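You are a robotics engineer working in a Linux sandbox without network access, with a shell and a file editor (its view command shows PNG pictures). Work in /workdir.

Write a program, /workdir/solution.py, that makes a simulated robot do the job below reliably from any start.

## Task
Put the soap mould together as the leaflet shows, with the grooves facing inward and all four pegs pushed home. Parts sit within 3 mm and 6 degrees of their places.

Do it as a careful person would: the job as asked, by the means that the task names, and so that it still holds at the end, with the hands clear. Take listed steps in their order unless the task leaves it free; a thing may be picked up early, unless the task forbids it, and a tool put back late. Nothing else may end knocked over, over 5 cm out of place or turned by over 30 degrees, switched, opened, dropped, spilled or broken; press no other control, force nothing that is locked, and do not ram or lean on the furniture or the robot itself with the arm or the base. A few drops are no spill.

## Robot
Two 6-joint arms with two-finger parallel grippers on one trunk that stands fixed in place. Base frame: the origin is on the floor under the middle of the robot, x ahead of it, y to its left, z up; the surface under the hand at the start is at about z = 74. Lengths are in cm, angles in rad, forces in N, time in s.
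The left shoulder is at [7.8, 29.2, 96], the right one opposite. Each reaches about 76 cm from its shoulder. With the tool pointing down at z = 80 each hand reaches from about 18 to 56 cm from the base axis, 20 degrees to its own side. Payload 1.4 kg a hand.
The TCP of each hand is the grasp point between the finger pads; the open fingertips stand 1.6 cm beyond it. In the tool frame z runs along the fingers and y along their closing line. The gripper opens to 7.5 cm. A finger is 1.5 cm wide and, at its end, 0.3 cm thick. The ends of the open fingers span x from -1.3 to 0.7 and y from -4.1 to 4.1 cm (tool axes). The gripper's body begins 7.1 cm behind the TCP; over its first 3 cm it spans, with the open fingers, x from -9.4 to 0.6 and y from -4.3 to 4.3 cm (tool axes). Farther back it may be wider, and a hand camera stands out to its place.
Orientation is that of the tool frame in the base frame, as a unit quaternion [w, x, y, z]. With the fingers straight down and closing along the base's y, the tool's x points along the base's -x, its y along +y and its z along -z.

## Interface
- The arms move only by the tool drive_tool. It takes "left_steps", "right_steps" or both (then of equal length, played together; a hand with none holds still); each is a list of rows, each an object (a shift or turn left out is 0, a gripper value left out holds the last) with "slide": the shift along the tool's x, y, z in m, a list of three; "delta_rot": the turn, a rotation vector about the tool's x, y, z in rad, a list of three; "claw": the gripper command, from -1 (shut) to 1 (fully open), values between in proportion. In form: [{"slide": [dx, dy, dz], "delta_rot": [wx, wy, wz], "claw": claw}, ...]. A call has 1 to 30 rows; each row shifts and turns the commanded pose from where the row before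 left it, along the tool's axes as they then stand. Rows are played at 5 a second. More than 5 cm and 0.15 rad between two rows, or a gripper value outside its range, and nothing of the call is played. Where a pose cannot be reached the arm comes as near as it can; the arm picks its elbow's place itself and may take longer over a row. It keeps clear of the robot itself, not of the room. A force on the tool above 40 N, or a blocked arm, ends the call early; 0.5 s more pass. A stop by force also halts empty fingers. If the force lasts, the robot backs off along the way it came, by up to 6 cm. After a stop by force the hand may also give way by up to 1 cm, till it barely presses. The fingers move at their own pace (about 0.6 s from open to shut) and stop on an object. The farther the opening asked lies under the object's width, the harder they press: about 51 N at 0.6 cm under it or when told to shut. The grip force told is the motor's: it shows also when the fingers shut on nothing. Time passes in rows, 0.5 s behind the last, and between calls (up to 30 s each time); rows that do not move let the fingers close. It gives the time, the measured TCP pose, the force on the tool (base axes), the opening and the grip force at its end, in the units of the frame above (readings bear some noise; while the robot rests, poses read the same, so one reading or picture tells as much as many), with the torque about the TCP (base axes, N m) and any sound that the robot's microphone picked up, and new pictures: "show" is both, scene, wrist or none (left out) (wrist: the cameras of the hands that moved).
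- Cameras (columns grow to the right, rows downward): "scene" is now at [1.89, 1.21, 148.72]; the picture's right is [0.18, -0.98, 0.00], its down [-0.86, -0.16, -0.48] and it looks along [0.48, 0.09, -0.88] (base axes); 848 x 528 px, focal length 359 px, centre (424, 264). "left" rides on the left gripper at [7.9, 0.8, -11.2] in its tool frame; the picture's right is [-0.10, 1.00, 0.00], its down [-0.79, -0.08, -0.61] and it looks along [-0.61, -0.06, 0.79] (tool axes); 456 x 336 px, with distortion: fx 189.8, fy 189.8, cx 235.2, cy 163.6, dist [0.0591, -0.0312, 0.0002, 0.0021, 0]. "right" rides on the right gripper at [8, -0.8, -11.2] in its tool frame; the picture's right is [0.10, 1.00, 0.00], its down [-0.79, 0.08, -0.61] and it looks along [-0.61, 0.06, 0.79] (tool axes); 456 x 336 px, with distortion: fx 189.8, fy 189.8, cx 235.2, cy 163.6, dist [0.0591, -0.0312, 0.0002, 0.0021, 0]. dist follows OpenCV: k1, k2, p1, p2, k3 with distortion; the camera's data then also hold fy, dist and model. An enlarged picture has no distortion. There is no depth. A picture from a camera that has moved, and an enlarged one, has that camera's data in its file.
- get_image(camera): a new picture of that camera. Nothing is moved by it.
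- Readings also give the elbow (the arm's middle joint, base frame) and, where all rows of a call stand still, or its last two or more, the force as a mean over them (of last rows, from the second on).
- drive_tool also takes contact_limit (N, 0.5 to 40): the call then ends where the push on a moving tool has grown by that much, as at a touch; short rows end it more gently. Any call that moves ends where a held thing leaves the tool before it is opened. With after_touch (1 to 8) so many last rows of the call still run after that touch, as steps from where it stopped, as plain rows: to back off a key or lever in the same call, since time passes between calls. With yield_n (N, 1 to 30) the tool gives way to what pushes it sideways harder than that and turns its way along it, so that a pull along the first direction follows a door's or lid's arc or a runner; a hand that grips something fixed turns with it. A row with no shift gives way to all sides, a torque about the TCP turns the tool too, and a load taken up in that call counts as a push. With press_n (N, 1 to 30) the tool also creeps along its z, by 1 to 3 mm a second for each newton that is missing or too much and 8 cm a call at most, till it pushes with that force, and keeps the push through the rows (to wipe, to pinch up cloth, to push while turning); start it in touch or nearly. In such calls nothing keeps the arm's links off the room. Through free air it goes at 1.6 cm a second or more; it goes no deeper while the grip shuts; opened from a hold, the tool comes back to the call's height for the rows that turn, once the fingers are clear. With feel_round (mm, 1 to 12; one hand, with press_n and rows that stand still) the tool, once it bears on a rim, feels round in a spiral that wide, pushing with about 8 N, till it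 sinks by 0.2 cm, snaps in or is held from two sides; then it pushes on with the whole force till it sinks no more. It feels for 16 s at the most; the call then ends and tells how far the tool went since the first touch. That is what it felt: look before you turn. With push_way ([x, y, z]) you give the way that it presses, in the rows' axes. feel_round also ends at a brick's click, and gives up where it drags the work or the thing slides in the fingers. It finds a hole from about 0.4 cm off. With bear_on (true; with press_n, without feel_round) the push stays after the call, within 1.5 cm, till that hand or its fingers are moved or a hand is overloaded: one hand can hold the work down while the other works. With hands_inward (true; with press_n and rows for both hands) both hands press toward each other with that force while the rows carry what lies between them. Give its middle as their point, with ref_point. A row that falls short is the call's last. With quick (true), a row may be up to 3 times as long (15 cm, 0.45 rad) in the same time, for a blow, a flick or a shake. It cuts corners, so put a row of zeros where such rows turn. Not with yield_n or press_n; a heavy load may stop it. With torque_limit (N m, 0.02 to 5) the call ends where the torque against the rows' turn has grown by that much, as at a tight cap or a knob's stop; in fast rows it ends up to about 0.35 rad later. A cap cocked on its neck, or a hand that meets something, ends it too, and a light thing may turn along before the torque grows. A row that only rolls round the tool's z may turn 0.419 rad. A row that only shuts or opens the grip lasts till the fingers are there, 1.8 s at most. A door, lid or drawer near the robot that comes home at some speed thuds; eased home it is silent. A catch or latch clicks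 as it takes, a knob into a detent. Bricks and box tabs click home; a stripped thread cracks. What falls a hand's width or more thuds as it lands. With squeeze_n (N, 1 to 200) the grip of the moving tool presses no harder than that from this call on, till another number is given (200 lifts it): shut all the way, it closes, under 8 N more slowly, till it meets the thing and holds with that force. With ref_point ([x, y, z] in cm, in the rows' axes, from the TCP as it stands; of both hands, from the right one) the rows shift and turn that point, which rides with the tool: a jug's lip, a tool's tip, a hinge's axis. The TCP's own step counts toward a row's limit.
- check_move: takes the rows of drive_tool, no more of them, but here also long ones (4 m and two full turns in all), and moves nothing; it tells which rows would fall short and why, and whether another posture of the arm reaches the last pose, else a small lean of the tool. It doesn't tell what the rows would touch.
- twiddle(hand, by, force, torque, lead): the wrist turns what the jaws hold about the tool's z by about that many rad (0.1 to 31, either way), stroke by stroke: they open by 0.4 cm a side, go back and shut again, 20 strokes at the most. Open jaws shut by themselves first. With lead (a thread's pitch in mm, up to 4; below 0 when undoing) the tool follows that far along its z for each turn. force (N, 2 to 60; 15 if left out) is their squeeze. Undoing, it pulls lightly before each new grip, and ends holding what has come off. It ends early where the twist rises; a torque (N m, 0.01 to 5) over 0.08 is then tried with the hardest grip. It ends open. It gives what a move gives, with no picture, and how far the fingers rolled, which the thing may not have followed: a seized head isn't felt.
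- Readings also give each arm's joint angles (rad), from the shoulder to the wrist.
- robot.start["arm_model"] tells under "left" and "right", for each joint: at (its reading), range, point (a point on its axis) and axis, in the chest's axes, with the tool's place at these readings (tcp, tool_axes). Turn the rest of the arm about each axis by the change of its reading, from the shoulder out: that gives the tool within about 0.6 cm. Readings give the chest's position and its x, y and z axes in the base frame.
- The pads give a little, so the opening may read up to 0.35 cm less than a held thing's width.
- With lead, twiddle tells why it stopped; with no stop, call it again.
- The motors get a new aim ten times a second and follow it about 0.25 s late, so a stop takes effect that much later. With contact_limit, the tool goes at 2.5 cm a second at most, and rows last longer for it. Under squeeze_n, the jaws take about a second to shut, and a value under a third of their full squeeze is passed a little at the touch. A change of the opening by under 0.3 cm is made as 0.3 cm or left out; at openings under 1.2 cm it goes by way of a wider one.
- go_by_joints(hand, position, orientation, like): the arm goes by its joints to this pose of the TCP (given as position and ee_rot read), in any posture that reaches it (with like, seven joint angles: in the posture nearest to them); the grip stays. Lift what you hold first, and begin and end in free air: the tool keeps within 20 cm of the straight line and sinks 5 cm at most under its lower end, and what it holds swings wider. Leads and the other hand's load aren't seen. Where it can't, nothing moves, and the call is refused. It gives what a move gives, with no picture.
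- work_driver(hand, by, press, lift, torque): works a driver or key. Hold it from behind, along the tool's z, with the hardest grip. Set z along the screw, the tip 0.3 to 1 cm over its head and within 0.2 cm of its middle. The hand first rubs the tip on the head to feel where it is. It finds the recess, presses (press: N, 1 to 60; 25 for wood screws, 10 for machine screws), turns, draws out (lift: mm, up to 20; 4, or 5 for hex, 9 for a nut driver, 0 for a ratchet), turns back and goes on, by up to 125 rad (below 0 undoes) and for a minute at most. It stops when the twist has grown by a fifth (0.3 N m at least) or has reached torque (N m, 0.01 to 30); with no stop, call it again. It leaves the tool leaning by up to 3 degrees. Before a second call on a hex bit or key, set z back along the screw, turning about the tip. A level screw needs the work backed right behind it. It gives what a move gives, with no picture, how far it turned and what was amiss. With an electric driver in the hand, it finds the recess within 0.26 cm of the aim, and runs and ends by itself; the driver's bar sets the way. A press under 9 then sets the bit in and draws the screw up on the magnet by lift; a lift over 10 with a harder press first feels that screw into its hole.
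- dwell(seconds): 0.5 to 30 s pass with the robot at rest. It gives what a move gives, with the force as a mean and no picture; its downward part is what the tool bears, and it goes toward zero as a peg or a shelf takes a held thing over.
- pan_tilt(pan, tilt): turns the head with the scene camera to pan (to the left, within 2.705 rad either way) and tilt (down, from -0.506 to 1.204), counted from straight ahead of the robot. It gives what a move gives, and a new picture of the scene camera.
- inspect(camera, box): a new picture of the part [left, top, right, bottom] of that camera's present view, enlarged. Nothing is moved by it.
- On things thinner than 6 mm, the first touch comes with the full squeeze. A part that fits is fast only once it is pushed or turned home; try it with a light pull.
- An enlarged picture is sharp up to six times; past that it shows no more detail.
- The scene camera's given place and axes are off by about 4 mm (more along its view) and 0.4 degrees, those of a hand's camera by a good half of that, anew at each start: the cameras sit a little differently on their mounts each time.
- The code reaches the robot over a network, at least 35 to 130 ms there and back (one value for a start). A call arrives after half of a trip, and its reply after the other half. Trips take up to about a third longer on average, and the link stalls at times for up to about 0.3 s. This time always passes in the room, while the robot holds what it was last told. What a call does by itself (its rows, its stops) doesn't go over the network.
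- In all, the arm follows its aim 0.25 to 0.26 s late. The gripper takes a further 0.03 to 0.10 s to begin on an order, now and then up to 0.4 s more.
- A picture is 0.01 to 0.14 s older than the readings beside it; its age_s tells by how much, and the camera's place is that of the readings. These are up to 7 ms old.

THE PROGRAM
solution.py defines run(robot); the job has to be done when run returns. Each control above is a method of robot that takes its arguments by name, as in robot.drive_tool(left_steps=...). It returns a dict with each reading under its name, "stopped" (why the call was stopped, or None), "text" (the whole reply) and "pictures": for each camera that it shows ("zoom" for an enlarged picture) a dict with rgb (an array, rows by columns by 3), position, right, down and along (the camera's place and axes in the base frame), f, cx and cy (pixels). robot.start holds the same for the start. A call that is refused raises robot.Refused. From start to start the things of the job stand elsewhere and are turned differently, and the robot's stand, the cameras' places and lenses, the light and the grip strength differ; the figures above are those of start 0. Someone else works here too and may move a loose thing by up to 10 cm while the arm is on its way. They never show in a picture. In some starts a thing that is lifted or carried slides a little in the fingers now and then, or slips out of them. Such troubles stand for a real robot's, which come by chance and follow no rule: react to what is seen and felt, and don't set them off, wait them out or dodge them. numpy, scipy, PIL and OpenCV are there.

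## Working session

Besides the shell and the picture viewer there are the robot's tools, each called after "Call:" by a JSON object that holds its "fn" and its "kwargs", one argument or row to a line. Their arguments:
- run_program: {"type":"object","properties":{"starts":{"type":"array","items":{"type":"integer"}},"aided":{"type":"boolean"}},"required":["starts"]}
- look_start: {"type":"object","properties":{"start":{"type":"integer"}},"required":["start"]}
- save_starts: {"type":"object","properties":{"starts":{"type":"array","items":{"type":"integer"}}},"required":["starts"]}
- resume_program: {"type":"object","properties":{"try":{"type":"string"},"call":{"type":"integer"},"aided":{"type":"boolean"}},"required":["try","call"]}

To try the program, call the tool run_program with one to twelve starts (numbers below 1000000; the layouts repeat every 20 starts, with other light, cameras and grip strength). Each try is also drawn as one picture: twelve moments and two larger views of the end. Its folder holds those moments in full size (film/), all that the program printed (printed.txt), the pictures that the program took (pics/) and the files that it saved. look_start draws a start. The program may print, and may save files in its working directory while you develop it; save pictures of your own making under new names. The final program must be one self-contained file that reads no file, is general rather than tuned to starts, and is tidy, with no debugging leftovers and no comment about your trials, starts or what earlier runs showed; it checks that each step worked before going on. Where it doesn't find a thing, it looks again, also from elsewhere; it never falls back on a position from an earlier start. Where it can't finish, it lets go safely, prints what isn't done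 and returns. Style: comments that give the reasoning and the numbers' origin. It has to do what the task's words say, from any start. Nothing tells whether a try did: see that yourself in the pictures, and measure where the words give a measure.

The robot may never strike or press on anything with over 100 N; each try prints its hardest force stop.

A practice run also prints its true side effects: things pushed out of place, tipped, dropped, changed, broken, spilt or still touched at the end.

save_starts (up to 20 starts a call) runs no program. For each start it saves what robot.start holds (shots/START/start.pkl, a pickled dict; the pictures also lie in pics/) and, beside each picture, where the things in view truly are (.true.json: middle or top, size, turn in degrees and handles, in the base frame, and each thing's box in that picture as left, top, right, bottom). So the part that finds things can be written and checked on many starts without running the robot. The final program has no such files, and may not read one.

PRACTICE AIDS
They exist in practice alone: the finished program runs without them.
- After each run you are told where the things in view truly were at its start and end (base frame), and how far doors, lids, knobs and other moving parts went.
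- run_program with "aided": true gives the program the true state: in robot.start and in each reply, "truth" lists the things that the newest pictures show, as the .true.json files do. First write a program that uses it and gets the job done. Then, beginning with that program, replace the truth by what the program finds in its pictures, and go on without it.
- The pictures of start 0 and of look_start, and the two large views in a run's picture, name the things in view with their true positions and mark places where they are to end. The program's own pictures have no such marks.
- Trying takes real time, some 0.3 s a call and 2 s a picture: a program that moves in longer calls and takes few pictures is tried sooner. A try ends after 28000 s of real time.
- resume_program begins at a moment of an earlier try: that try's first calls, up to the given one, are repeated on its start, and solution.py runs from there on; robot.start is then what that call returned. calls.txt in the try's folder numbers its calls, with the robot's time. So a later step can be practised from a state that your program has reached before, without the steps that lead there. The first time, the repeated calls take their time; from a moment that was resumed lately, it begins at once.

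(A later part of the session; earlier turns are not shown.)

```bash
cd /workdir; cat src/a_*.py src/b_*.py src/c_*.py
```

```text
import collections
import contextlib
import copy
import functools
import itertools

import cv2
import numpy as np
from scipy.spatial import ConvexHull, cKDTree
from scipy.spatial.transform import Rotation

# ---------------------------------------------------------------------------
# Poses. A pose is a 4x4 matrix, lengths are in cm, angles in rad.
# ---------------------------------------------------------------------------

DEG = np.pi / 180
UP = np.array([0.0, 0.0, 1.0])


def rot_x(a):
    c, s = np.cos(a), np.sin(a)
    return np.array([[1, 0, 0], [0, c, -s], [0, s, c]])


def rot_y(a):
    c, s = np.cos(a), np.sin(a)
    return np.array([[c, 0, s], [0, 1, 0], [-s, 0, c]])


def rot_z(a):
    c, s = np.cos(a), np.sin(a)
    return np.array([[c, -s, 0], [s, c, 0], [0, 0, 1]])


def rot_exp(v):
    return cv2.Rodrigues(np.asarray(v, float).reshape(3, 1))[0]


def rot_log(R):
    return Rotation.from_matrix(R).as_rotvec()


def pose(p=(0, 0, 0), R=None):
    T = np.eye(4)
    T[:3, 3] = p
    if R is not None:
        T[:3, :3] = R
    return T


def inv(T):
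    return pose(-T[:3, :3].T @ T[:3, 3], T[:3, :3].T)


def apply(T, points):
    return np.asarray(points, float) @ T[:3, :3].T + T[:3, 3]


def shifted(T, d):
    """T moved by d along the room's axes; T may be an array of poses."""
    T = T.copy()
    T[..., :3, 3] += d
    return T


def nudged(T, step):
    """T shifted by step[:3] and turned by step[3:] about its own origin, in the room's axes."""
    return pose(T[:3, 3] + step[:3], rot_exp(step[3:]) @ T[:3, :3])


def step_between(A, B):
    """The step with nudged(A, step) == B."""
    return np.r_[B[:3, 3] - A[:3, 3], rot_log(B[:3, :3] @ A[:3, :3].T)]


def stepped(step):
    """Where a step along and about a frame's own axes leads, seen from that frame."""
    return pose(step[:3], rot_exp(step[3:]))


def own_step(A, B):
    """The step with A @ stepped(step) == B."""
    return step_between(np.eye(4), inv(A) @ B)


def doubt_of(cm, deg):
    """Spreads along and about a frame's own axes; each argument is one number or three."""
    return np.r_[np.broadcast_to(cm, 3), np.broadcast_to(deg, 3) * DEG]


def apart(A, B):
    """Distance and angle between two poses."""
    step = step_between(A, B)
    return np.linalg.norm(step[:3]), np.linalg.norm(step[3:])


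def yaw_of(T):
    return np.arctan2(T[1, 0], T[0, 0])


def tilt_of(T):
    return np.arccos(np.clip(T[2, 2], -1, 1))


def wrap(a):
    return (a + np.pi) % (2 * np.pi) - np.pi


def unit(v):
    v = np.asarray(v, float)
    return v / np.maximum(np.linalg.norm(v, axis=-1, keepdims=True), 1e-12)


# ---------------------------------------------------------------------------
# Arm kinematics. The link lengths are those of the robot's arm_model. Joints
# here are (heading, shoulder, elbow, wrist pitch, wrist side, roll), counted
# the same way for both arms.
# ---------------------------------------------------------------------------

ARM_ROOT = {"left": np.array([6.0, 30.0, 96.0]), "right": np.array([6.0, -30.0, 96.0])}
SHOULDER_OUT, UPPER_ARM, WRIST_LINK = 2.0, 26.4, 7.4
FOREARM, FOREARM_BEND = np.hypot(24.5, 6.0), np.arctan2(6.0, 24.5)
WRIST_TO_TCP = np.array([4.4, 0.0, 16.63])
JOINT_LOW = np.array([-2.583, -1.535, FOREARM_BEND, -1.535, -1.535, -2.059])
JOINT_HIGH = np.array([2.583, 2.059, 3.054, 1.535, 1.535, 2.059])


def arm_frames(side, q):
    """Frames of the upper arm, forearm, wrist link and TCP."""
    heading = rot_z(q[0])
    upper = pose(ARM_ROOT[side] + heading[:, 0] * SHOULDER_OUT, heading @ rot_y(q[1]))
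    fore = upper @ pose([0, 0, UPPER_ARM], rot_y(q[2] - FOREARM_BEND))
    wrist = fore @ pose([0, 0, FOREARM], rot_y(q[3] + FOREARM_BEND))
    tool = wrist @ pose([0, 0, WRIST_LINK], rot_x(q[4]) @ rot_z(q[5])) @ pose(WRIST_TO_TCP)
    return upper, fore, wrist, tool


def tool_pose(side, q):
    return arm_frames(side, q)[3]


def joints_for(side, T):
    """Elbow-up joint angles for one TCP pose or an array of them; beyond its length the arm is stretched out."""
    R = T[..., :3, :3]
    x, y, z = np.moveaxis(T[..., :3, 3] - R @ WRIST_TO_TCP - ARM_ROOT[side], -1, 0)
    heading = np.arctan2(y, x)
    c, s = np.cos(heading)[..., None], np.sin(heading)[..., None]
    ahead, across = c * R[..., 0, :] + s * R[..., 1, :], c * R[..., 1, :] - s * R[..., 0, :]
    aside = -np.arcsin(np.clip(across[..., 2], -1, 1))
    pitch = np.arctan2(ahead[..., 2], R[..., 2, 2]) % (2 * np.pi)
    roll = np.arctan2(across[..., 0], across[..., 1])
    out = np.hypot(x, y) - SHOULDER_OUT - WRIST_LINK * np.sin(pitch)
    up = z - WRIST_LINK * np.cos(pitch)
    bend = np.arccos(np.clip((out**2 + up**2 - UPPER_ARM**2 - FOREARM**2) / (2 * UPPER_ARM * FOREARM), -1, 1))
    shoulder = np.arctan2(out, up) - np.arctan2(FOREARM * np.sin(bend), UPPER_ARM + FOREARM * np.cos(bend))
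    elbow = bend + FOREARM_BEND
    return np.stack([heading, shoulder, elbow, pitch - shoulder - elbow, aside, roll], -1)


def joint_margin(q, least_bend=0.2):
    """How far the nearest joint is from its end; the nearly straight elbow counts as an end."""
    room = np.minimum(q - JOINT_LOW, JOINT_HIGH - q)
    room[..., 2] = np.minimum(0.5 * (q[..., 2] - JOINT_LOW[2] - least_bend), room[..., 2])
    return room.min(-1)


def downward(heading, pitch):
    """Tool axes with x toward heading and the fingers down; pitch swings the fingertips away from x."""
    return rot_z(heading) @ rot_x(np.pi) @ rot_y(-pitch)
# ---------------------------------------------------------------------------
# Shapes: convex pieces (for lines of sight and clearance) and sharp edges
# (for matching with pictures).
# ---------------------------------------------------------------------------

UNKNOWN, TABLE, RED_WOOD, PALE_WOOD, BROWN_WOOD, DARK_WOOD, WHITE, RACK_WOOD, ROBOT, HOLE = range(10)


def box(x0, x1, y0, y1, z0, z1):
    return np.sort([[x0, y0, z0], [x1, y1, z1]], axis=0).astype(float)


def corners(b):
    return np.array(list(itertools.product(*b.T)))


def ring(x, y, z, r, n=12):
    a = np.arange(n) * 2 * np.pi / n
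    return np.c_[x + r * np.cos(a), y + r * np.sin(a), np.full(n, z)]


class Shape:
    def __init__(self, material):
        self.material = material
        self.hulls, self.edges, self.rims, self.rounds, self.recesses = [], [], [], [], []

    def blocks(self, solid, cuts=(), shaded=True):
        """Add boxes with boxes cut out of them. Cuts lie in the shade unless told otherwise."""
        every = np.array(list(solid) + list(cuts))
        grid = [np.unique(every[:, :, k].round(4)) for k in range(3)]
        mid = np.stack(np.meshgrid(*[(g[1:] + g[:-1]) / 2 for g in grid], indexing="ij"), -1)

        def within(boxes):
            return sum((((mid > b[0]) & (mid < b[1])).all(-1) for b in boxes), np.zeros(mid.shape[:3])) > 0

        full = within(solid) & ~within(cuts)
        for axis in range(3):
            # A grid line is an edge where one or three of the four cells round it are filled.
            b, c = [k for k in range(3) if k != axis]
            cells = np.pad(full.transpose(b, c, axis), 1).astype(int)
            sharp = (cells[1:, 1:] + cells[:-1, 1:] + cells[1:, :-1] + cells[:-1, :-1]) % 2
            change = np.diff(sharp, axis=2)
            for (i, j, first), (_, _, last) in zip(np.argwhere(change > 0), np.argwhere(change < 0)):
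                ends = np.zeros((2, 3))
                ends[:, b], ends[:, c], ends[:, axis] = grid[b][i], grid[c][j], grid[axis][[first, last]]
                self.edges.append(ends)
        todo = full.copy()
        while todo.any():
            low = np.argwhere(todo)[0]
            high = low + 1
            for axis in (2, 0, 1):
                grow = np.eye(3, dtype=int)[axis]
                while high[axis] < full.shape[axis] and full[tuple(map(slice, low, high + grow))].all():
                    high = high + grow
            todo[tuple(map(slice, low, high))] = False
            self.hulls.append(corners(np.array([[g[i] for g, i in zip(grid, end)] for end in (low, high)])))
        if shaded:
            self.recesses += list(cuts)
        return self

    def hull(self, points):
        self.hulls.append(np.asarray(points, float))
        return self

    def loop(self, points, into=None):
        (self.edges if into is None else into).extend(np.stack([points, np.roll(points, -1, 0)], 1))
        return self

    def turned(self, x, y, profile, creases=()):
        """Add an upright turned piece from (z, radius) pairs; creases lists the pairs that show as circles."""
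        for (z0, r0), (z1, r1) in zip(profile, profile[1:]):
            if z1 > z0:
                self.hull(np.vstack([ring(x, y, z0, r0 * 1.01), ring(x, y, z1, r1 * 1.01)]))
                self.rounds.append((x, y, z0, z1, r0, r1))
        for k in creases:
            self.loop(ring(x, y, profile[k][0], profile[k][1] * 1.03))
        return self

    def bore(self, x, y, z, r):
        """Add the rim of a round hole in an upper face."""
        return self.loop(ring(x, y, z, r * 1.03), self.rims)

    def done(self):
        planes = [np.unique(ConvexHull(h).equations.round(4), axis=0) for h in self.hulls]
        most = max(map(len, planes))
        self.planes = np.array([np.vstack([p] + [p[:1]] * (most - len(p))) for p in planes], np.float32)
        self.vertices = np.vstack(self.hulls)
        self.bounds = np.array([self.vertices.min(0), self.vertices.max(0)])
        # Long edges are cut up, so that the part in view can be picked out, and are sampled more thinly.
        pieces, sparse = [], []
        for a, b in self.edges:
            n = int(np.linalg.norm(b - a) / 1.5) + 1
            stops = np.linspace(a, b, n + 1)
            pieces += list(np.stack([stops[:-1], stops[1:]], 1))
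            sparse += [n > 4] * n
        self.segments = np.array(pieces + self.rims).reshape(-1, 2, 3)
        self.sparse = np.array(sparse + [False] * len(self.rims), bool)
        self.is_rim = np.arange(len(self.segments)) >= len(pieces)
        # Points along the edges, some 5 mm apart, for telling how near other things come.
        along = [self.segments[:, 0] + share * (self.segments[:, 1] - self.segments[:, 0]) for share in (1 / 3, 2 / 3, 1)]
        points = np.vstack([self.vertices] + along)
        self.points = points[np.unique((points / 0.25).round(), axis=0, return_index=True)[1]]
        return self

    def outline(self, eye):
        """All edges, with the contour lines of the turned pieces as seen from eye."""
        lines = []
        for x, y, z0, z1, r0, r1 in self.rounds:
            to_eye = eye[:2] - [x, y]
            slope = (r1 - r0) / (z1 - z0)
            c = (r0 + slope * (eye[2] - z0)) / max(np.hypot(*to_eye), 1e-6)
            if abs(c) < 0.9:
                for a in np.arctan2(to_eye[1], to_eye[0]) + np.array([-1, 1]) * np.arccos(c):
                    lines.append([[x + r * np.cos(a), y + r * np.sin(a), z] for z, r in ((z0, r0), (z1, r1))])
        no = np.zeros(len(lines), bool)
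        return np.vstack([self.segments, np.reshape(lines, (-1, 2, 3))]), np.r_[self.sparse, no], np.r_[self.is_rim, no]

    def cast(self, eye, rays):
        """Distance along each unit ray to this shape (inf for a miss) and the normal there."""
        reach, normal = np.full(len(rays), np.inf), np.zeros((len(rays), 3))
        with np.errstate(divide="ignore", invalid="ignore"):
            t = (self.bounds[:, None] - eye) / rays
            near = np.flatnonzero(np.maximum(t.min(0).max(1), 0) <= t.max(0).min(1))
            if not len(near):
                return reach, normal
            n = self.planes[..., :3].transpose(1, 0, 2)
            slope = n @ rays[near].T.astype(np.float32)
            t = (-(n @ eye + self.planes[..., 3].T))[..., None].astype(np.float32) / slope
        entering = np.where(slope < 0, t, -np.inf)
        enter, leave = entering.max(0), np.where(slope >= 0, t, np.inf).min(0)
        enter[~((enter < leave) & (enter > 0))] = np.inf
        piece, each = enter.argmin(0), np.arange(len(near))
        reach[near] = enter[piece, each]
        normal[near] = self.planes[piece, entering[:, piece, each].argmax(0), :3]
        return reach, normal

    def gap(self, points):
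        """Distance of points from the shape, on the low side near corners; negative inside."""
        if not len(points):
            return np.zeros(0)
        planes = self.planes.transpose(1, 0, 2)
        return (planes[..., :3] @ points.T.astype(np.float32) + planes[..., 3:]).max(0).min(0)

    def in_recess(self, points):
        inside = np.zeros(len(points), bool)
        for b in self.recesses:
            inside |= ((points > b[0] - 0.01) & (points < b[1] + 0.01)).all(1)
        return inside


class Node:
    """A frame that rides on a parent: a part, a hand, a camera or a link of an arm."""

    def __init__(self, name, local, shape=None, parent=None):
        self.name, self.local, self.shape, self.parent = name, local, shape, parent

    @property
    def pose(self):
        return self.local if self.parent is None else self.parent.pose @ self.local

    @pose.setter
    def pose(self, T):
        self.local = T if self.parent is None else inv(self.parent.pose) @ T

    def ride_on(self, parent):
        T = self.pose
        self.parent = parent
        self.pose = T

    def chain(self):
        return [self] + ([] if self.parent is None else self.parent.chain())
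# ---------------------------------------------------------------------------
# The parts. Each has x along its length, grooves facing +y and its origin in
# the middle of its underside. The sizes were measured by fitting these models
# to enlarged pictures.
# ---------------------------------------------------------------------------

BASE_TOP, POCKET_DEPTH = 1.8, 0.6
END_X, SIDE_Y = 12.92, 8.1             # middles of the mounted end and side boards
LONG_Y, SHORT_X = (-2.555, 2.555), (-7.368, -2.456, 2.456, 7.368)
PEG_Y, DOWEL_Y = 9.32, 5.1
TENON_TOP = 4.08                       # above the end board's underside
RACK_FLOOR, BLOCK_FLOOR, BLOCK_TOP = 0.6, 0.5, 2.75
SHORT_SLOTS, LONG_SLOTS = (-5.55, -1.85, 1.85, 5.55), (-2.1, 2.1)
BOTH = (-1, 1)


def end_board():
    shape = Shape(PALE_WOOD).blocks(
        [box(-7.41, 7.41, -0.9, 0.9, 0, 5.58), box(-10.59, 10.59, -0.9, 0.9, 2.1, TENON_TOP)],
        [box(x - 0.325, x + 0.325, 0.5, 1, -1, 6) for x in LONG_Y])
    for s in BOTH:
        root = corners(box(s * 10.59, s * 10.59, -0.9, 0.9, 2.1, TENON_TOP))[[0, 1, 3, 2]]
        tip = corners(box(s * 11, s * 11, -0.68, 0.68, 2.31, 3.87))[[0, 1, 3, 2]]
        shape.hull(np.vstack([root, tip])).loop(tip).edges.extend(np.stack([root, tip], 1))
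        shape.bore(s * PEG_Y, 0, TENON_TOP, 0.5)
        shape.turned(s * DOWEL_Y, 0, [(5.58, 0.42), (6.6, 0.42), (7.2, 0.25)], [2])
    return shape.done()


def rack(length, slots):
    width = slots[-1] + 1.58
    return Shape(RACK_WOOD).blocks([box(-length / 2, length / 2, -width, width, 0, 1.95)],
                                   [box(-9, 9, y - 0.37, y + 0.37, RACK_FLOOR, 3) for y in slots]).done()


def peg_block():
    shape = Shape(RACK_WOOD).blocks([box(-1.8, 1.8, -7, 7, 0, BLOCK_TOP)])
    for y in SHORT_SLOTS:
        shape.bore(0, y, BLOCK_TOP, 0.55)
    return shape.done()


SHAPES = {
    "base": Shape(RED_WOOD).blocks(
        [box(-16.5, 16.5, -11.5, 11.5, 0, BASE_TOP)],
        [box(s * END_X - 0.96, s * END_X + 0.96, -7.49, 7.49, BASE_TOP - POCKET_DEPTH, 2) for s in BOTH]).done(),
    "end board": end_board(),
    "side board": Shape(BROWN_WOOD).blocks(
        [box(-15.5, 15.5, -0.7, 0.7, 0, 5)],
        [box(x - 0.325, x + 0.325, 0.3, 1, -1, 6) for x in SHORT_X]
        + [box(s * END_X - 0.99, s * END_X + 0.99, -1, 1, 1.42, 3.6) for s in BOTH]).done(),
    "peg": Shape(DARK_WOOD).turned(
        0, 0, [(0, 0.24), (0.55, 0.425), (5.6, 0.425), (5.6, 0.8), (7.19, 0.8), (7.4, 0.6)], [0, 3, 5]).done(),
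    "long divider": Shape(WHITE).blocks(
        [box(-12.3, 12.3, -0.235, 0.235, 0, 5)], [box(x - 0.35, x + 0.35, -1, 1, 2.43, 6) for x in SHORT_X], False).done(),
    "short divider": Shape(WHITE).blocks(
        [box(-7.7, 7.7, -0.235, 0.235, 0, 5)], [box(x - 0.35, x + 0.35, -1, 1, -1, 2.57) for x in LONG_Y], False).done(),
    "batten": Shape(DARK_WOOD).blocks([box(-14.5, 14.5, -1, 1, 0, 1.3)])
    .bore(-END_X, 0, 1.3, 0.49).bore(END_X, 0, 1.3, 0.49).done(),
    "long rack": rack(14, LONG_SLOTS),
    "short rack": rack(10, SHORT_SLOTS),
    "peg block": peg_block(),
}


# ---------------------------------------------------------------------------
# The robot's own shape, read off pictures of it: good to a millimetre at the
# fingertips and to about a centimetre up the arm.
# ---------------------------------------------------------------------------

FINGER_FRONT = 0.67
FINGER_SECTIONS = (   # z, back edge in x, thickness
    (1.6, -0.39, 0.28), (0.6, -1.36, 0.47), (-0.6, -2.21, 0.65), (-2.0, -3.11, 1.13),
    (-4.3, -6.3, 2.15), (-5.4, -9.4, 2.5), (-7.2, -9.4, 2.5))


def finger(side):
    """One finger, with its pad in the plane y = 0 and its back toward side * y."""
    shape = Shape(ROBOT)
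    cuts = [corners(box(back, FINGER_FRONT, 0, side * thick, z, z)) for z, back, thick in FINGER_SECTIONS]
    for a, b in zip(cuts, cuts[1:]):
        shape.hull(np.vstack([a, b]))
    # Its outline as the hand's camera sees it: down the outer front edge, round the tip, up the pad's back edge.
    near_tip = FINGER_SECTIONS[:4]
    outline = np.array([(FINGER_FRONT, side * thick, z) for z, _, thick in near_tip[::-1]]
                       + [(FINGER_FRONT, 0, near_tip[0][0])] + [(back, 0, z) for z, back, _ in near_tip])
    shape.edges.extend(np.stack([outline[:-1], outline[1:]], 1))
    return shape.done()


def link(*boxes):
    shape = Shape(ROBOT)
    for b in boxes:
        shape.blocks([b])
    return shape


FINGERS = {side: finger(side) for side in BOTH}
PALM = link(box(-9.4, 0.7, -4.3, 4.3, -9.2, -6.3), box(7, 9.9, -2.1, 2.1, -13.2, -10.2),
            box(-2, 8, -1.5, 1.5, -12.7, -11.4), box(-9.4, -6, -2, 2, -11.5, -9)
            ).hull(np.vstack([ring(-4.4, 0, -9, 3.1, 8), ring(-4.4, 0, -17, 3.1, 8)])).done()
WRIST = link(box(-4, 4, -4.2, 4.2, -3.8, 10.5), box(-9.5, -4, -3.4, 3.4, 2, 11)).done()
FOREARM_LINK = link(box(-4.5, 4.5, -3.8, 3.8, 4, FOREARM), box(-6, 5, -5.5, 5.5, -4.5, 7)).done()
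UPPER_LINK = link(box(-4, 4, -5, 5, -4, UPPER_ARM)).done()
```

```bash
cd /workdir; cat src/d_*.py src/e_*.py
```

```text
# ---------------------------------------------------------------------------
# Measuring poses: the edges of the models are laid over pictures and the
# frames in doubt are moved until they match.
# ---------------------------------------------------------------------------

# Each material's colour on a level face relative to the table top, as (brightness, red over green,
# yellow over blue) in log units, and the spread of these. Measured in pictures from all three cameras.
TINTS = np.array([
    [0.00, 0.00, 0.00],     # unknown
    [-0.25, 0.02, 0.02],    # table, which is shaded next to the parts
    [-0.34, 0.49, 0.45],    # base
    [0.05, 0.32, 0.37],     # end boards
    [-0.32, 0.40, 0.47],    # side boards
    [-0.52, 0.38, 0.32],    # pegs and battens
    [0.32, 0.15, 0.05],     # dividers
    [-0.30, 0.27, 0.31],    # racks
    [-0.60, 0.15, 0.00],    # grippers
    [-0.90, 0.33, 0.35],    # holes
])
TINT_SPREAD = np.array([
    [9.0, 9.0, 9.0], [0.5, 0.07, 0.09], [0.3, 0.09, 0.13], [0.3, 0.09, 0.13], [0.35, 0.09, 0.14],
    [0.3, 0.10, 0.13], [0.35, 0.07, 0.09], [0.4, 0.09, 0.13], [0.45, 0.07, 0.1], [0.7, 0.3, 0.3]])
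WALL_SHADE, RECESS_SHADE = -0.48, -0.38   # the light comes from above
TABLE_Z = 74.0


def tint_of(rgb):
    r, g, b = np.moveaxis(np.log(np.asarray(rgb, np.float32) + 12), -1, 0)
    return np.stack([(r + g + b) / 3, r - g, (r + g) / 2 - b], -1)


class View:
    """A picture without distortion and the frame of the camera that took it. `table` is the tint of the table top,
    and `bare` tells at which points of its plane that is to be expected."""

    def __init__(self, picture, camera, table, bare):
        self.camera, self.table, self.bare, self.rgb = camera, table, bare, picture["rgb"]
        self.f = picture["f"]
        self.centre = np.array([picture["cx"], picture["cy"]]) - 0.5
        self.size = np.array(self.rgb.shape[1::-1])
        self.smooth = cv2.GaussianBlur(self.rgb.astype(np.float32), (0, 0), 0.6)

    def pixels(self, points):
        """Pixels and depths of points in the room."""
        local = apply(inv(self.camera.pose), points)
        return local[..., :2] / np.maximum(local[..., 2:], 1e-3) * self.f + self.centre, local[..., 2]

    def rays(self, uv):
        return unit(np.c_[(uv - self.centre) / self.f, np.ones(len(uv))]) @ self.camera.pose[:3, :3].T

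    def shows(self, uv, border=3):
        return ((uv > border) & (uv < self.size - 1 - border)).all(-1)

    def colours(self, uv):
        return cv2.remap(self.smooth, uv.astype(np.float32), None, cv2.INTER_LINEAR, borderMode=cv2.BORDER_REPLICATE)

    def measure_table(self):
        """Bring the table's brightness up to date, if enough of it shows. Its hue is taken only once for each
        camera, or it could creep from look to look toward that of the walls."""
        first = self.table is None
        if first:
            # Whatever a camera's colour cast, the table top is the greenest large face in the work area.
            uv = self.pixels(np.dstack([*np.meshgrid(np.arange(28, 72), np.arange(-40, 60)), np.full((100, 44), TABLE_Z)]))[0]
            tints = tint_of(self.colours(uv))[self.shows(uv)]
            self.table = np.median(tints[tints[:, 1] <= np.percentile(tints[:, 1], 25)], axis=0)
        tints = tint_of(cv2.blur(self.rgb, (3, 3))[::4, ::4]).reshape(-1, 3)
        like = tints[(abs(tints - self.table) < [0.8, 0.1 if first else 0.05, 0.13]).all(1)]
        if len(like) > 0.04 * len(tints):
            seen = np.median(like[like[:, 0] >= np.percentile(like[:, 0], 30)], axis=0)
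            self.table = np.where([True, first, first], seen, self.table)


def look_along(eye, rays, things):
    """What the rays from eye meet: distance, material and how much it lies in the shade."""
    with np.errstate(divide="ignore"):
        reach = np.where(rays[:, 2] < 0, (TABLE_Z - eye[2]) / rays[:, 2], np.inf)
    material = np.where(reach < 150, TABLE, UNKNOWN)
    normal, shade = np.tile(UP, (len(rays), 1)), np.zeros(len(rays))
    for thing in things:
        T = thing.pose
        own_eye, own_rays = apply(inv(T), eye), rays @ T[:3, :3]
        t, n = thing.shape.cast(own_eye, own_rays)
        hit = np.flatnonzero(t < reach)
        reach[hit], normal[hit], material[hit] = t[hit], n[hit] @ T[:3, :3].T, thing.shape.material
        shade[hit] = RECESS_SHADE * thing.shape.in_recess(own_eye + own_rays[hit] * t[hit, None])
    return reach, material, normal, shade + WALL_SHADE * (1 - np.clip(normal[:, 2], 0, 1))


class Marks:
    """Points on the visible model edges in one view, with the picture's edges found across each."""

    PEAKS = 4

    def __init__(self, view, parts, things, spacing):
        self.view, self.parts = view, parts
        eye = view.camera.pose[:3, 3]
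        rows = [self._sample(part, k, eye, spacing) for k, part in enumerate(parts)]
        points, along, rim, owner = (np.concatenate(column) for column in zip(*rows))
        uv, depth = view.pixels(points)
        across = along[:, ::-1] * [1, -1]
        rays = view.rays(np.vstack([uv, uv - 1.8 * across, uv + 1.8 * across]))
        found = reach, material, _, _ = look_along(eye, rays, things)
        material[(material == TABLE) & ~view.bare(eye + rays * np.minimum(reach, 200)[:, None])] = UNKNOWN
        reach, material, normal, shade = (a.reshape(3, len(uv), *a.shape[1:]) for a in found)
        distance = np.linalg.norm(points - eye, axis=1)
        material[2, rim] = HOLE
        differs = (material[1] != material[2]) | ((normal[1] * normal[2]).sum(1) < 0.9) | (shade[1] != shade[2])
        differs |= ~np.isclose(reach[1], reach[2], atol=1.5)
        own = np.array([part.shape.material for part in parts])[owner]
        # The robot's model is rough, so edges that run beside it are left out.
        keep = (reach[0] > distance - 0.2) & differs & ((material != ROBOT).all(0) | (own == ROBOT))
        keep &= (reach[1:] > distance - 1.0).all(0)
        self.points, self.uv, self.depth, self.owner = points[keep], uv[keep], depth[keep], owner[keep]
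        self.across, self.material, self.shade = across[keep], material[1:, keep], shade[1:, keep]

    def _sample(self, part, k, eye, spacing):
        T = part.pose
        segments, sparse, rim = part.shape.outline(apply(inv(T), eye))
        segments = apply(T, segments)
        uv, depth = self.view.pixels(segments)
        length = np.linalg.norm(uv[:, 1] - uv[:, 0], axis=1)
        good = (depth.min(1) > 2) & self.view.shows(uv, -20).any(1) & (length > 1.5)
        count = np.where(good, np.maximum(np.round(length / spacing / (1 + sparse)), 1), 0).astype(int)
        index = np.repeat(np.arange(len(count)), count)
        share = (np.arange(len(index)) - (np.cumsum(count) - count)[index] + 0.5) / count[index]
        points = segments[index, 0] + share[:, None] * (segments[index, 1] - segments[index, 0])
        inside = self.view.shows(self.view.pixels(points)[0])
        index = index[inside]
        along = unit(uv[index, 1] - uv[index, 0])
        return points[inside], along, rim[index], np.full(len(index), k)

    def slopes(self, free, load):
        """Pixels across each edge per step of each free frame, in that frame's own axes, and lastly per centimetre
        that the load swells toward the pads."""
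        view = self.view
        R = view.camera.pose[:3, :3]
        lean = ((self.uv - view.centre) * self.across).sum(1) / view.f
        pull = np.c_[self.across, -lean] @ R.T * (view.f / self.depth)[:, None]
        J = np.zeros((len(pull), 6 * len(free) + 1))
        if load in self.parts:
            outward = np.sign(apply(inv(load.pose), self.points)[:, 1]) * (self.owner == self.parts.index(load))
            J[:, -1] = pull @ load.pose[:3, 1] * outward
        for k, node in enumerate(free):
            moves = np.array([node in part.chain() for part in self.parts], float)[self.owner]
            moves -= node in view.camera.chain()
            if moves.any():
                T = node.pose
                own = pull @ T[:3, :3] * moves[:, None]
                J[:, 6 * k:6 * k + 6] = np.c_[own, np.cross(apply(inv(T), self.points), own)]
        return J

    def search(self, radii):
        """Find the best edges within so many pixels across each mark: offsets and how well they suit."""
        if not len(radii):
            self.offset = self.suits = np.zeros((0, self.PEAKS))
            return
        radius = int(radii.max())
        steps = np.arange(-radius - 3, radius + 4)
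        line = self.uv[:, None] + steps[:, None] * self.across[:, None]
        along = self.across[:, None, ::-1] * [1, -1]
        colour = sum(self.view.colours(line + k * along) for k in (-1.2, 0, 1.2)) / 3
        change = np.linalg.norm(colour[:, 2:] - colour[:, :-2], axis=2)[:, 1:-1]
        before, here, after = change[:, :-2], change[:, 1:-1], change[:, 2:]
        tint = tint_of(colour) - self.view.table
        sides = tint[:, 1:-5], tint[:, 5:-1]
        contrast = here / (colour[:, 3:-3].mean(2) + 30)
        suits = contrast**2 / (contrast**2 + 0.09**2) * ((here > before) & (here >= after))
        for seen, material, shade in zip(sides, self.material, self.shade):
            expected = TINTS[material] + shade[:, None] * [1, 0, 0]
            off = (((seen - expected[:, None]) / TINT_SPREAD[material][:, None]) ** 2).sum(2)
            suits *= 0.08 + 0.92 * np.exp(-0.25 * off)
        # Within one material only the shading tells the sides apart, and it tells which is darker.
        darker = np.sign(self.shade[0] - self.shade[1]) * (self.material[0] == self.material[1])
        darker = np.where(self.material[1] == HOLE, 1, darker)
        suits *= np.where(darker[:, None] * (sides[0][..., 0] - sides[1][..., 0]) < 0, 0.15, 1)
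        suits *= self.view.shows(line[:, 3:-3], 2) & (abs(steps[3:-3]) <= radii[:, None])
        best = np.argsort(-suits, axis=1)[:, :self.PEAKS]
        a, b, c, self.suits = (np.take_along_axis(v, best, 1) for v in (before, here, after, suits))
        self.offset = best - radius + np.clip(0.5 * (c - a) / np.maximum(2 * b - a - c, 1e-3), -0.5, 0.5)

    def support(self):
        """For each mark, how good an edge lies right under it (0 to 1)."""
        return (self.suits * np.exp(-0.5 * (self.offset / 1.0) ** 2)).max(1, initial=0)


class Fit:
    """Moves the frames in `doubt` until the parts' edges match the views.

    doubt maps each frame to its spread along and about its own axes. Afterwards the fit tells how
    well each part is borne out by the pictures.
    """

    EDGE_PX = 0.7       # scatter of a found edge about its model
    SHARED = 6.0        # neighbouring marks share their errors, so they count for less than they number
    STRAY = 0.12        # weight of "no edge here" beside the edges found
    SWELL = 0.01        # rounded edges blur a load's thickness by this much, which must not be taken for distance

    def __init__(self, views, parts, things, doubt, starts=1, rounds=3, spacing=6, load=None):
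        self.views, self.parts, self.things, self.free, self.load = views, parts, things, list(doubt), load
        self.prior = [node.local for node in self.free]
        self.spread = np.concatenate([np.broadcast_to(doubt[node], 6) for node in self.free] + [[self.SWELL]])
        self.spacing, self.random = spacing, np.random.default_rng(0)
        for k in range(rounds):
            self._round(0.4**k if k < rounds - 1 else 0.0, starts if k < 2 and k < rounds - 1 else 1)
        self._mark(0.0)
        self.result = [node.local for node in self.free]

    def undo(self):
        for node, local in zip(self.free, self.prior):
            node.local = local

    def redo(self):
        for node, local in zip(self.free, self.result):
            node.local = local

    def _blur(self, J, width):
        """How far each mark may be off, in pixels, when the doubts are narrowed to this share."""
        return width * np.sqrt(J**2 @ self.spread**2)

    def _mark(self, width):
        self.marks = [Marks(view, self.parts, self.things, self.spacing) for view in self.views]
        slopes = [marks.slopes(self.free, self.load) for marks in self.marks]
        for marks, J in zip(self.marks, slopes):
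            marks.search(np.minimum(2.4 * self._blur(J, width) + 4, 48))
        return np.vstack(slopes)

    def _round(self, width, starts):
        J = self._mark(width)
        offset = np.vstack([marks.offset for marks in self.marks]).astype(np.float32)
        suits = np.vstack([marks.suits for marks in self.marks]).astype(np.float32)
        drift = np.concatenate([own_step(T, node.local) for T, node in zip(self.prior, self.free)] + [[0]])
        stiffness = self.spread**-2.0
        first = np.minimum(self._blur(J, width) * (0.7 if starts == 1 else 0.35), 10)

        def settle(steps):
            for narrowing in (1, 0.75, 0.55, 0.4, 0.27, 0.17, 0.1, 0, 0):
                # Each mark is drawn softly to the edges near it; "near" narrows as the fit settles.
                scatter = (self.EDGE_PX**2 + (first * narrowing) ** 2).astype(np.float32)
                miss = offset - (steps @ J.T).astype(np.float32)[..., None]
                weight = suits * np.exp(miss**2 * (-0.5 / scatter[:, None]))
                total = weight.sum(2)
                scale = 1 / ((total + self.STRAY) * scatter * self.SHARED)
                normal = (J.T * (total * scale)[:, None]) @ J + np.diag(stiffness)
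                pull = ((weight * miss).sum(2) * scale) @ J - (steps + drift) * stiffness
                steps = steps + np.linalg.solve(normal, pull[..., None])[..., 0]
            merit = np.log(total + self.STRAY).sum(1) / self.SHARED - 0.5 * (steps + drift) ** 2 @ stiffness
            return steps[merit.argmax()]

        # Random starts seldom suit many frames at once, so those in much doubt are then tried one by one.
        alone = [mask for mask in np.arange(len(drift)) // 6 == np.arange(1, len(self.free))[:, None]
                 if starts > 1 and self._blur(J * mask, width).max(initial=0) > 4]
        best = np.zeros(len(drift))
        for mask, count in [(1, starts)] + [(mask, min(starts, 14)) for mask in alone]:
            tries = self.random.normal(size=(count, len(drift))) * self.spread * width * mask
            tries[0] = 0
            best = settle(best + tries)
        for node, step in zip(self.free, best[:-1].reshape(-1, 6)):
            node.local = node.local @ stepped(step)

    def support(self, *parts, view=None):
        """Mean support and number of the visible marks of these parts, or of all; in one view, or in all."""
        owners = [k for k, part in enumerate(self.parts) if part in parts or not parts]
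        found = np.concatenate([marks.support()[np.isin(marks.owner, owners)]
                                for k, marks in enumerate(self.marks) if view in (k, None)])
        return (found.mean() if len(found) else 0.0), len(found)
# ---------------------------------------------------------------------------
# Searching the table in the pictures of the head camera.
# ---------------------------------------------------------------------------

class TableMap:
    """The head camera's pictures, redrawn as if seen from straight above."""

    PX = 4                                  # pixels per cm
    LOW, HIGH = np.array([12.0, -64.0]), np.array([92.0, 94.0])

    def __init__(self, views):
        self.views, self.layers = views, {}
        self.xy = np.stack(np.meshgrid(*[np.arange(a, b, 1 / self.PX) for a, b in zip(self.LOW, self.HIGH)],
                                       indexing="ij"), -1)

    def tints(self, height):
        """Tints relative to the table top. Faces at this height above it show in their true places."""
        if height not in self.layers:
            points = np.dstack([self.xy, np.full(self.xy.shape[:2], TABLE_Z + height)])
            layer, inmost = np.zeros(points.shape, np.float32), np.zeros(points.shape[:2])
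            for view in self.views:
                uv = view.pixels(points)[0].astype(np.float32)
                border = np.minimum(uv, view.size - 1 - uv).min(-1)
                use = border > inmost
                seen = cv2.remap(cv2.GaussianBlur(view.rgb, (0, 0), 1.0), uv, None, cv2.INTER_LINEAR)
                layer[use], inmost[use] = tint_of(seen[use]) - view.table, border[use]
            self.layers[height] = layer
        return self.layers[height]

    def likeness(self, height, material):
        off = (((self.tints(height) - TINTS[material]) / TINT_SPREAD[material]) ** 2).sum(-1)
        return np.exp(-0.25 * off).astype(np.float32)

    def patches(self, material, bodies, bare):
        """Middle, direction and length of the patches of a material that neither the known bodies nor the table
        account for, the largest first."""
        height, eye = 1.5, self.views[0].camera.pose[:3, 3]
        points = np.dstack([self.xy, np.full(self.xy.shape[:2], TABLE_Z + height)])
        _, known, _, shade = look_along(eye, unit(points.reshape(-1, 3) - eye), bodies)
        seen = self.tints(height).reshape(-1, 3)
        off = [(((seen - TINTS[m] - np.outer(s, [1, 0, 0])) / TINT_SPREAD[m]) ** 2).sum(1)
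               for m, s in ((known, shade), (material, 0), (material, WALL_SHADE))]
        stray = (np.minimum(off[1], off[2]) < np.minimum(off[0] - 0.5, 5)) & (known != material)
        stray = (stray.reshape(points.shape[:2]) & bare(points)).astype(np.uint8)
        # Slivers along the edges of known things go; grooves and slots across a patch are bridged.
        stray = cv2.morphologyEx(stray, cv2.MORPH_OPEN, np.ones((3, 3)))
        count, labels = cv2.connectedComponents(cv2.dilate(stray, np.ones((5, 5))))
        found = []
        for cells in sorted((points[labels * stray == k] for k in range(1, count)), key=len, reverse=True):
            axes = np.linalg.eigh(np.cov(cells[:, :2].T))[1]
            low, high = np.percentile(cells[:, :2] @ axes, [1, 99], axis=0)
            middle = np.r_[axes @ (low + high) / 2, TABLE_Z + height]
            found.append((pose(middle, rot_z(np.arctan2(axes[1, 1], axes[0, 1]))), high[1] - low[1]))
        return found

    @functools.lru_cache(maxsize=8)
    def rectangles(self, length, width, height, material):
        """The likeliest places (x, y, yaw) of a level face of this size and material, best first."""
        layer = np.dstack([self.tints(height) * np.float32([1, 3, 2]), self.likeness(height, material)])
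        long, wide = length * self.PX, width * self.PX
        middle = np.array(layer.shape[1::-1]) / 2

        def edges(image, dx, dy):
            square = cv2.transform(cv2.Sobel(image, cv2.CV_32F, dx, dy, scale=0.25) ** 2, np.float32([[1, 1, 1, 0]]))
            return square / (square + 0.2**2)

        def moved(image, dx, dy):
            return cv2.warpAffine(image, np.float32([[1, 0, dx], [0, 1, dy]]), image.shape[::-1])

        found = []
        for yaw in np.arange(0, 180, 2) * DEG:
            # Turned so that the face's length runs along the rows, its sides and ends are sums over boxes.
            R = np.array([[np.sin(yaw), np.cos(yaw)], [np.cos(yaw), -np.sin(yaw)]])
            size = (2 * abs(R) @ middle).astype(int)
            turned = cv2.warpAffine(layer, np.c_[R, size / 2 - R @ middle], tuple(size))
            ends, sides = edges(turned, 1, 0), edges(turned, 0, 1)
            sides = np.maximum(cv2.blur(sides - 0.5 * ends, (int(long) | 1, 1)), 0)
            ends = cv2.blur(ends, (3, int(wide) | 1))
            score = cv2.blur(turned[..., 3], (int(long) | 1, max(int(wide) - 2, 0) | 1))
            score *= np.sqrt((moved(sides, 0, wide / 2) + 0.05) * (moved(sides, 0, -wide / 2) + 0.05))
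            score *= 0.5 + moved(ends, long / 2, 0) + moved(ends, -long / 2, 0)
            peaks = np.argwhere((score == cv2.dilate(score, np.ones((5, 9)))) & (score > 0.05))
            places = ((peaks[:, ::-1] - size / 2) @ R + middle)[:, ::-1] / self.PX + self.LOW
            found += [(s, *p, yaw) for s, p in zip(score[tuple(peaks.T)], places)]
        kept = []
        for _, x, y, yaw in sorted(found, reverse=True):
            place = pose([x, y, TABLE_Z], rot_z(yaw))
            gaps = [abs(apply(inv(other), place[:3, 3])) for other in kept]
            if not any(gap[0] < 2.5 and gap[1] < 0.8 for gap in gaps):
                kept.append(place)
            if len(kept) == 12:
                break
        return kept
```

```bash
cd /workdir; cat src/f_*.py; 
```

```text
# ---------------------------------------------------------------------------
# One arm. Its readings come from the motors and are some degrees off, so it
# learns their faults from the cameras and takes its goals as true poses.
# ---------------------------------------------------------------------------

class Trouble(Exception):
    """A step did not go as planned."""


FULL_OPENING = 7.5


def camera_pose(picture):
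    u, _, v = np.linalg.svd(np.c_[picture["right"], picture["down"], picture["along"]])
    return pose(picture["position"], u @ v)


class Kinematics:
    """Where a hand truly is at given joint readings. The faults are the zeros of the six joints, the shoulder's
    place as the head camera sees it, and the hand's place on the wrist; they explain all but SCATTER."""

    SPREAD = np.r_[np.array([1, 1, 1, 2.5, 2, 2]) * DEG, doubt_of(0.7, 0.6), doubt_of(0.15, 0.3)]
    SCATTER = doubt_of(0.1, 0.25)

    def __init__(self, side):
        self.side, self.root = side, pose(ARM_ROOT[side])
        self.faults, self.knowledge = np.zeros(18), np.diag(self.SPREAD**-2.0)
        self.rest = np.eye(4)       # what the faults left unexplained at the last look

    def _ends(self, faults):
        return self.root @ stepped(faults[6:12]) @ inv(self.root), stepped(faults[12:]) @ self.rest

    def pose_at(self, q, change=0):
        faults = self.faults + change
        before, after = self._ends(faults)
        return before @ tool_pose(self.side, q + faults[:6]) @ after

    def joints_for(self, T):
        """The joint readings at which the hand truly has the pose T; T may be an array of poses."""
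        before, after = self._ends(self.faults)
        return joints_for(self.side, inv(before) @ T @ inv(after)) - self.faults[:6]

    def _slopes(self, q):
        T = self.pose_at(q)
        return np.array([own_step(T, self.pose_at(q, change)) for change in 1e-3 * np.eye(18)]).T / 1e-3

    def doubt(self, q):
        J = self._slopes(q)
        return np.sqrt(np.diag(J @ np.linalg.solve(self.knowledge, J.T)))

    def learn(self, q, T, weight):
        """A step of a Kalman filter; the more surprising the measured pose T is, the less it counts."""
        self.rest = np.eye(4)
        J, miss = self._slopes(q), own_step(self.pose_at(q), T)
        surprise = miss @ np.linalg.solve(J @ np.linalg.solve(self.knowledge, J.T) + np.diag(self.SCATTER**2), miss)
        gain = J.T / self.SCATTER**2 * weight / (1 + surprise / 20)
        self.knowledge += gain @ J
        self.faults += np.linalg.solve(self.knowledge, gain @ miss)
        self.rest = inv(self.pose_at(q)) @ T


class Arm:
    ROW_CM, ROW_RAD = 3.5, 0.13     # a little under the limits of drive_tool

    def __init__(self, robot, side):
        self.robot, self.side = robot, side
        self.sign = 1 if side == "left" else -1
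        self.resting = np.array([self.sign * 1.35, 0.1, 1.7, 1.3, 0, 0])    # swung out of the head camera's view
        self.hand = Node(side + " hand", np.eye(4), PALM)
        self.fingers = [Node("finger", np.eye(4), FINGERS[s], self.hand) for s in BOTH]
        self.grasp = Node("grasp", np.eye(4), parent=self.hand)     # a load rides on this point between the pads
        self.links = [Node("link", np.eye(4), shape) for shape in (UPPER_LINK, FOREARM_LINK, WRIST)]
        self.model, self.unseen = Kinematics(side), 100.0
        self.load = self.grip = self.reading = None
        self.note(robot.start)
        self.start_afresh()
        self.picture = robot.start["pictures"][side]
        self.mount = inv(self.reading) @ camera_pose(self.picture)
        self.camera = Node(side + " camera", self.mount, parent=self.hand)
        self.table, self.acquainted = None, False

    @property
    def body(self):
        return [self.hand] + self.fingers + self.links

    @property
    def lost_load(self):
        """The soft pads make the opening read up to 0.35 cm less than the width of what they hold."""
        return self.load is not None and self.gap < self.grip.width - min(0.45, 0.6 * self.grip.width)

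    def note(self, reply):
        """Take over the readings of a reply."""
        w, x, y, z = reply[self.side + "_ee_rot"]
        reading = pose(reply[self.side + "_position"], Rotation.from_quat([x, y, z, w]).as_matrix())
        if self.reading is not None:
            self.unseen += np.dot(apart(self.reading, reading), [1, 20])
        self.reading, self.joints = reading, joints_for(self.side, reading)
        self.gap, self.force = reply[self.side + "_finger_gap"], np.array(reply[self.side + "_ft_force"])
        self.hand.local = self.model.pose_at(self.joints)
        for s, node in zip(BOTH, self.fingers):
            node.local = pose([0, s * self.gap / 2, 0])
        for node, frame in zip(self.links, arm_frames(self.side, self.joints)):
            node.local = frame

    def seen(self):
        """The hand's frame has just been measured. Looks close together tell little that is new."""
        self.model.learn(self.joints, self.hand.pose, min(self.unseen / 30, 1) ** 2 * self.acquainted)
        self.unseen = 0.0

    def doubt(self):
        """How far the hand may lie from where it is believed; this grows as it moves unseen."""
        return doubt_of(0.12, 0.4) + min(self.unseen / 60, 1) * (doubt_of(0.1, 0.2) + self.model.doubt(self.joints))

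    def play(self, poses, opening=None, **options):
        """Drive through poses given as readings. Returns why the arm stopped early, if it did."""
        for first in range(0, len(poses), 30):
            rows = []
            for T in poses[first:first + 30]:
                step = own_step(self.aim, T)
                rows.append({"slide": (step[:3] / 100).tolist(), "delta_rot": step[3:].tolist()})
                if opening is not None:
                    rows[-1]["claw"] = float(np.clip(2 * opening / FULL_OPENING - 1, -1, 1))
                self.aim = T
            reply = self.robot.drive_tool(**{self.side + "_steps": rows}, **options)
            self.note(reply)
            stopped = reply["stopped"] or next((line for line in reply if "out of reach" in line), None)
            if stopped:
                # The robot then commands the pose at which it stands.
                self.start_afresh()
                return stopped
        return None

    def start_afresh(self):
        self.aim, self.trim = self.reading, np.zeros(6)

    def spaced(self, along, row_cm=ROW_CM):
        """Poses along a curve from 0 to 1, starting and ending gently, as few as the row limits allow."""
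        count = 1
        while True:
            share = np.linspace(0, 1, count + 1)
            poses = [along(s) for s in (share + share**2 * (3 - 2 * share)) / 2]
            worst = (np.array([apart(a, b) for a, b in zip(poses, poses[1:])]) / [row_cm, self.ROW_RAD]).max()
            if worst <= 1:
                return poses[1:]
            count = max(count + 1, int(count * worst))

    def straight(self, start, goal, row_cm=ROW_CM):
        step = step_between(start, goal)
        return self.spaced(lambda share: nudged(start, step * share), row_cm)

    def swung(self, start, goal):
        """Poses between two sets of joint angles; unlike a straight line they are all within reach."""
        return self.spaced(lambda share: tool_pose(self.side, start + (goal - start) * share))

    def command_for(self, T):
        return nudged(tool_pose(self.side, self.model.joints_for(T)), self.trim)

    def move(self, *goals, row_cm=1.0, **options):
        """Move in straight lines through true poses."""
        poses = [self.aim]
        for goal in goals:
            poses += self.straight(poses[-1], self.command_for(goal), row_cm)
        return self.play(poses[1:], **options)

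    def learn_sag(self):
        """Call with the hand free. Each move ends some 0.5 mm off at random, so only a part of the lag is lasting."""
        lag = step_between(self.reading, self.aim)
        if np.linalg.norm(lag[:3]) < 0.7:
            self.trim += 0.35 * (lag - self.trim)

    def set_opening(self, opening):
        return self.play([self.aim] * 2, opening)
```

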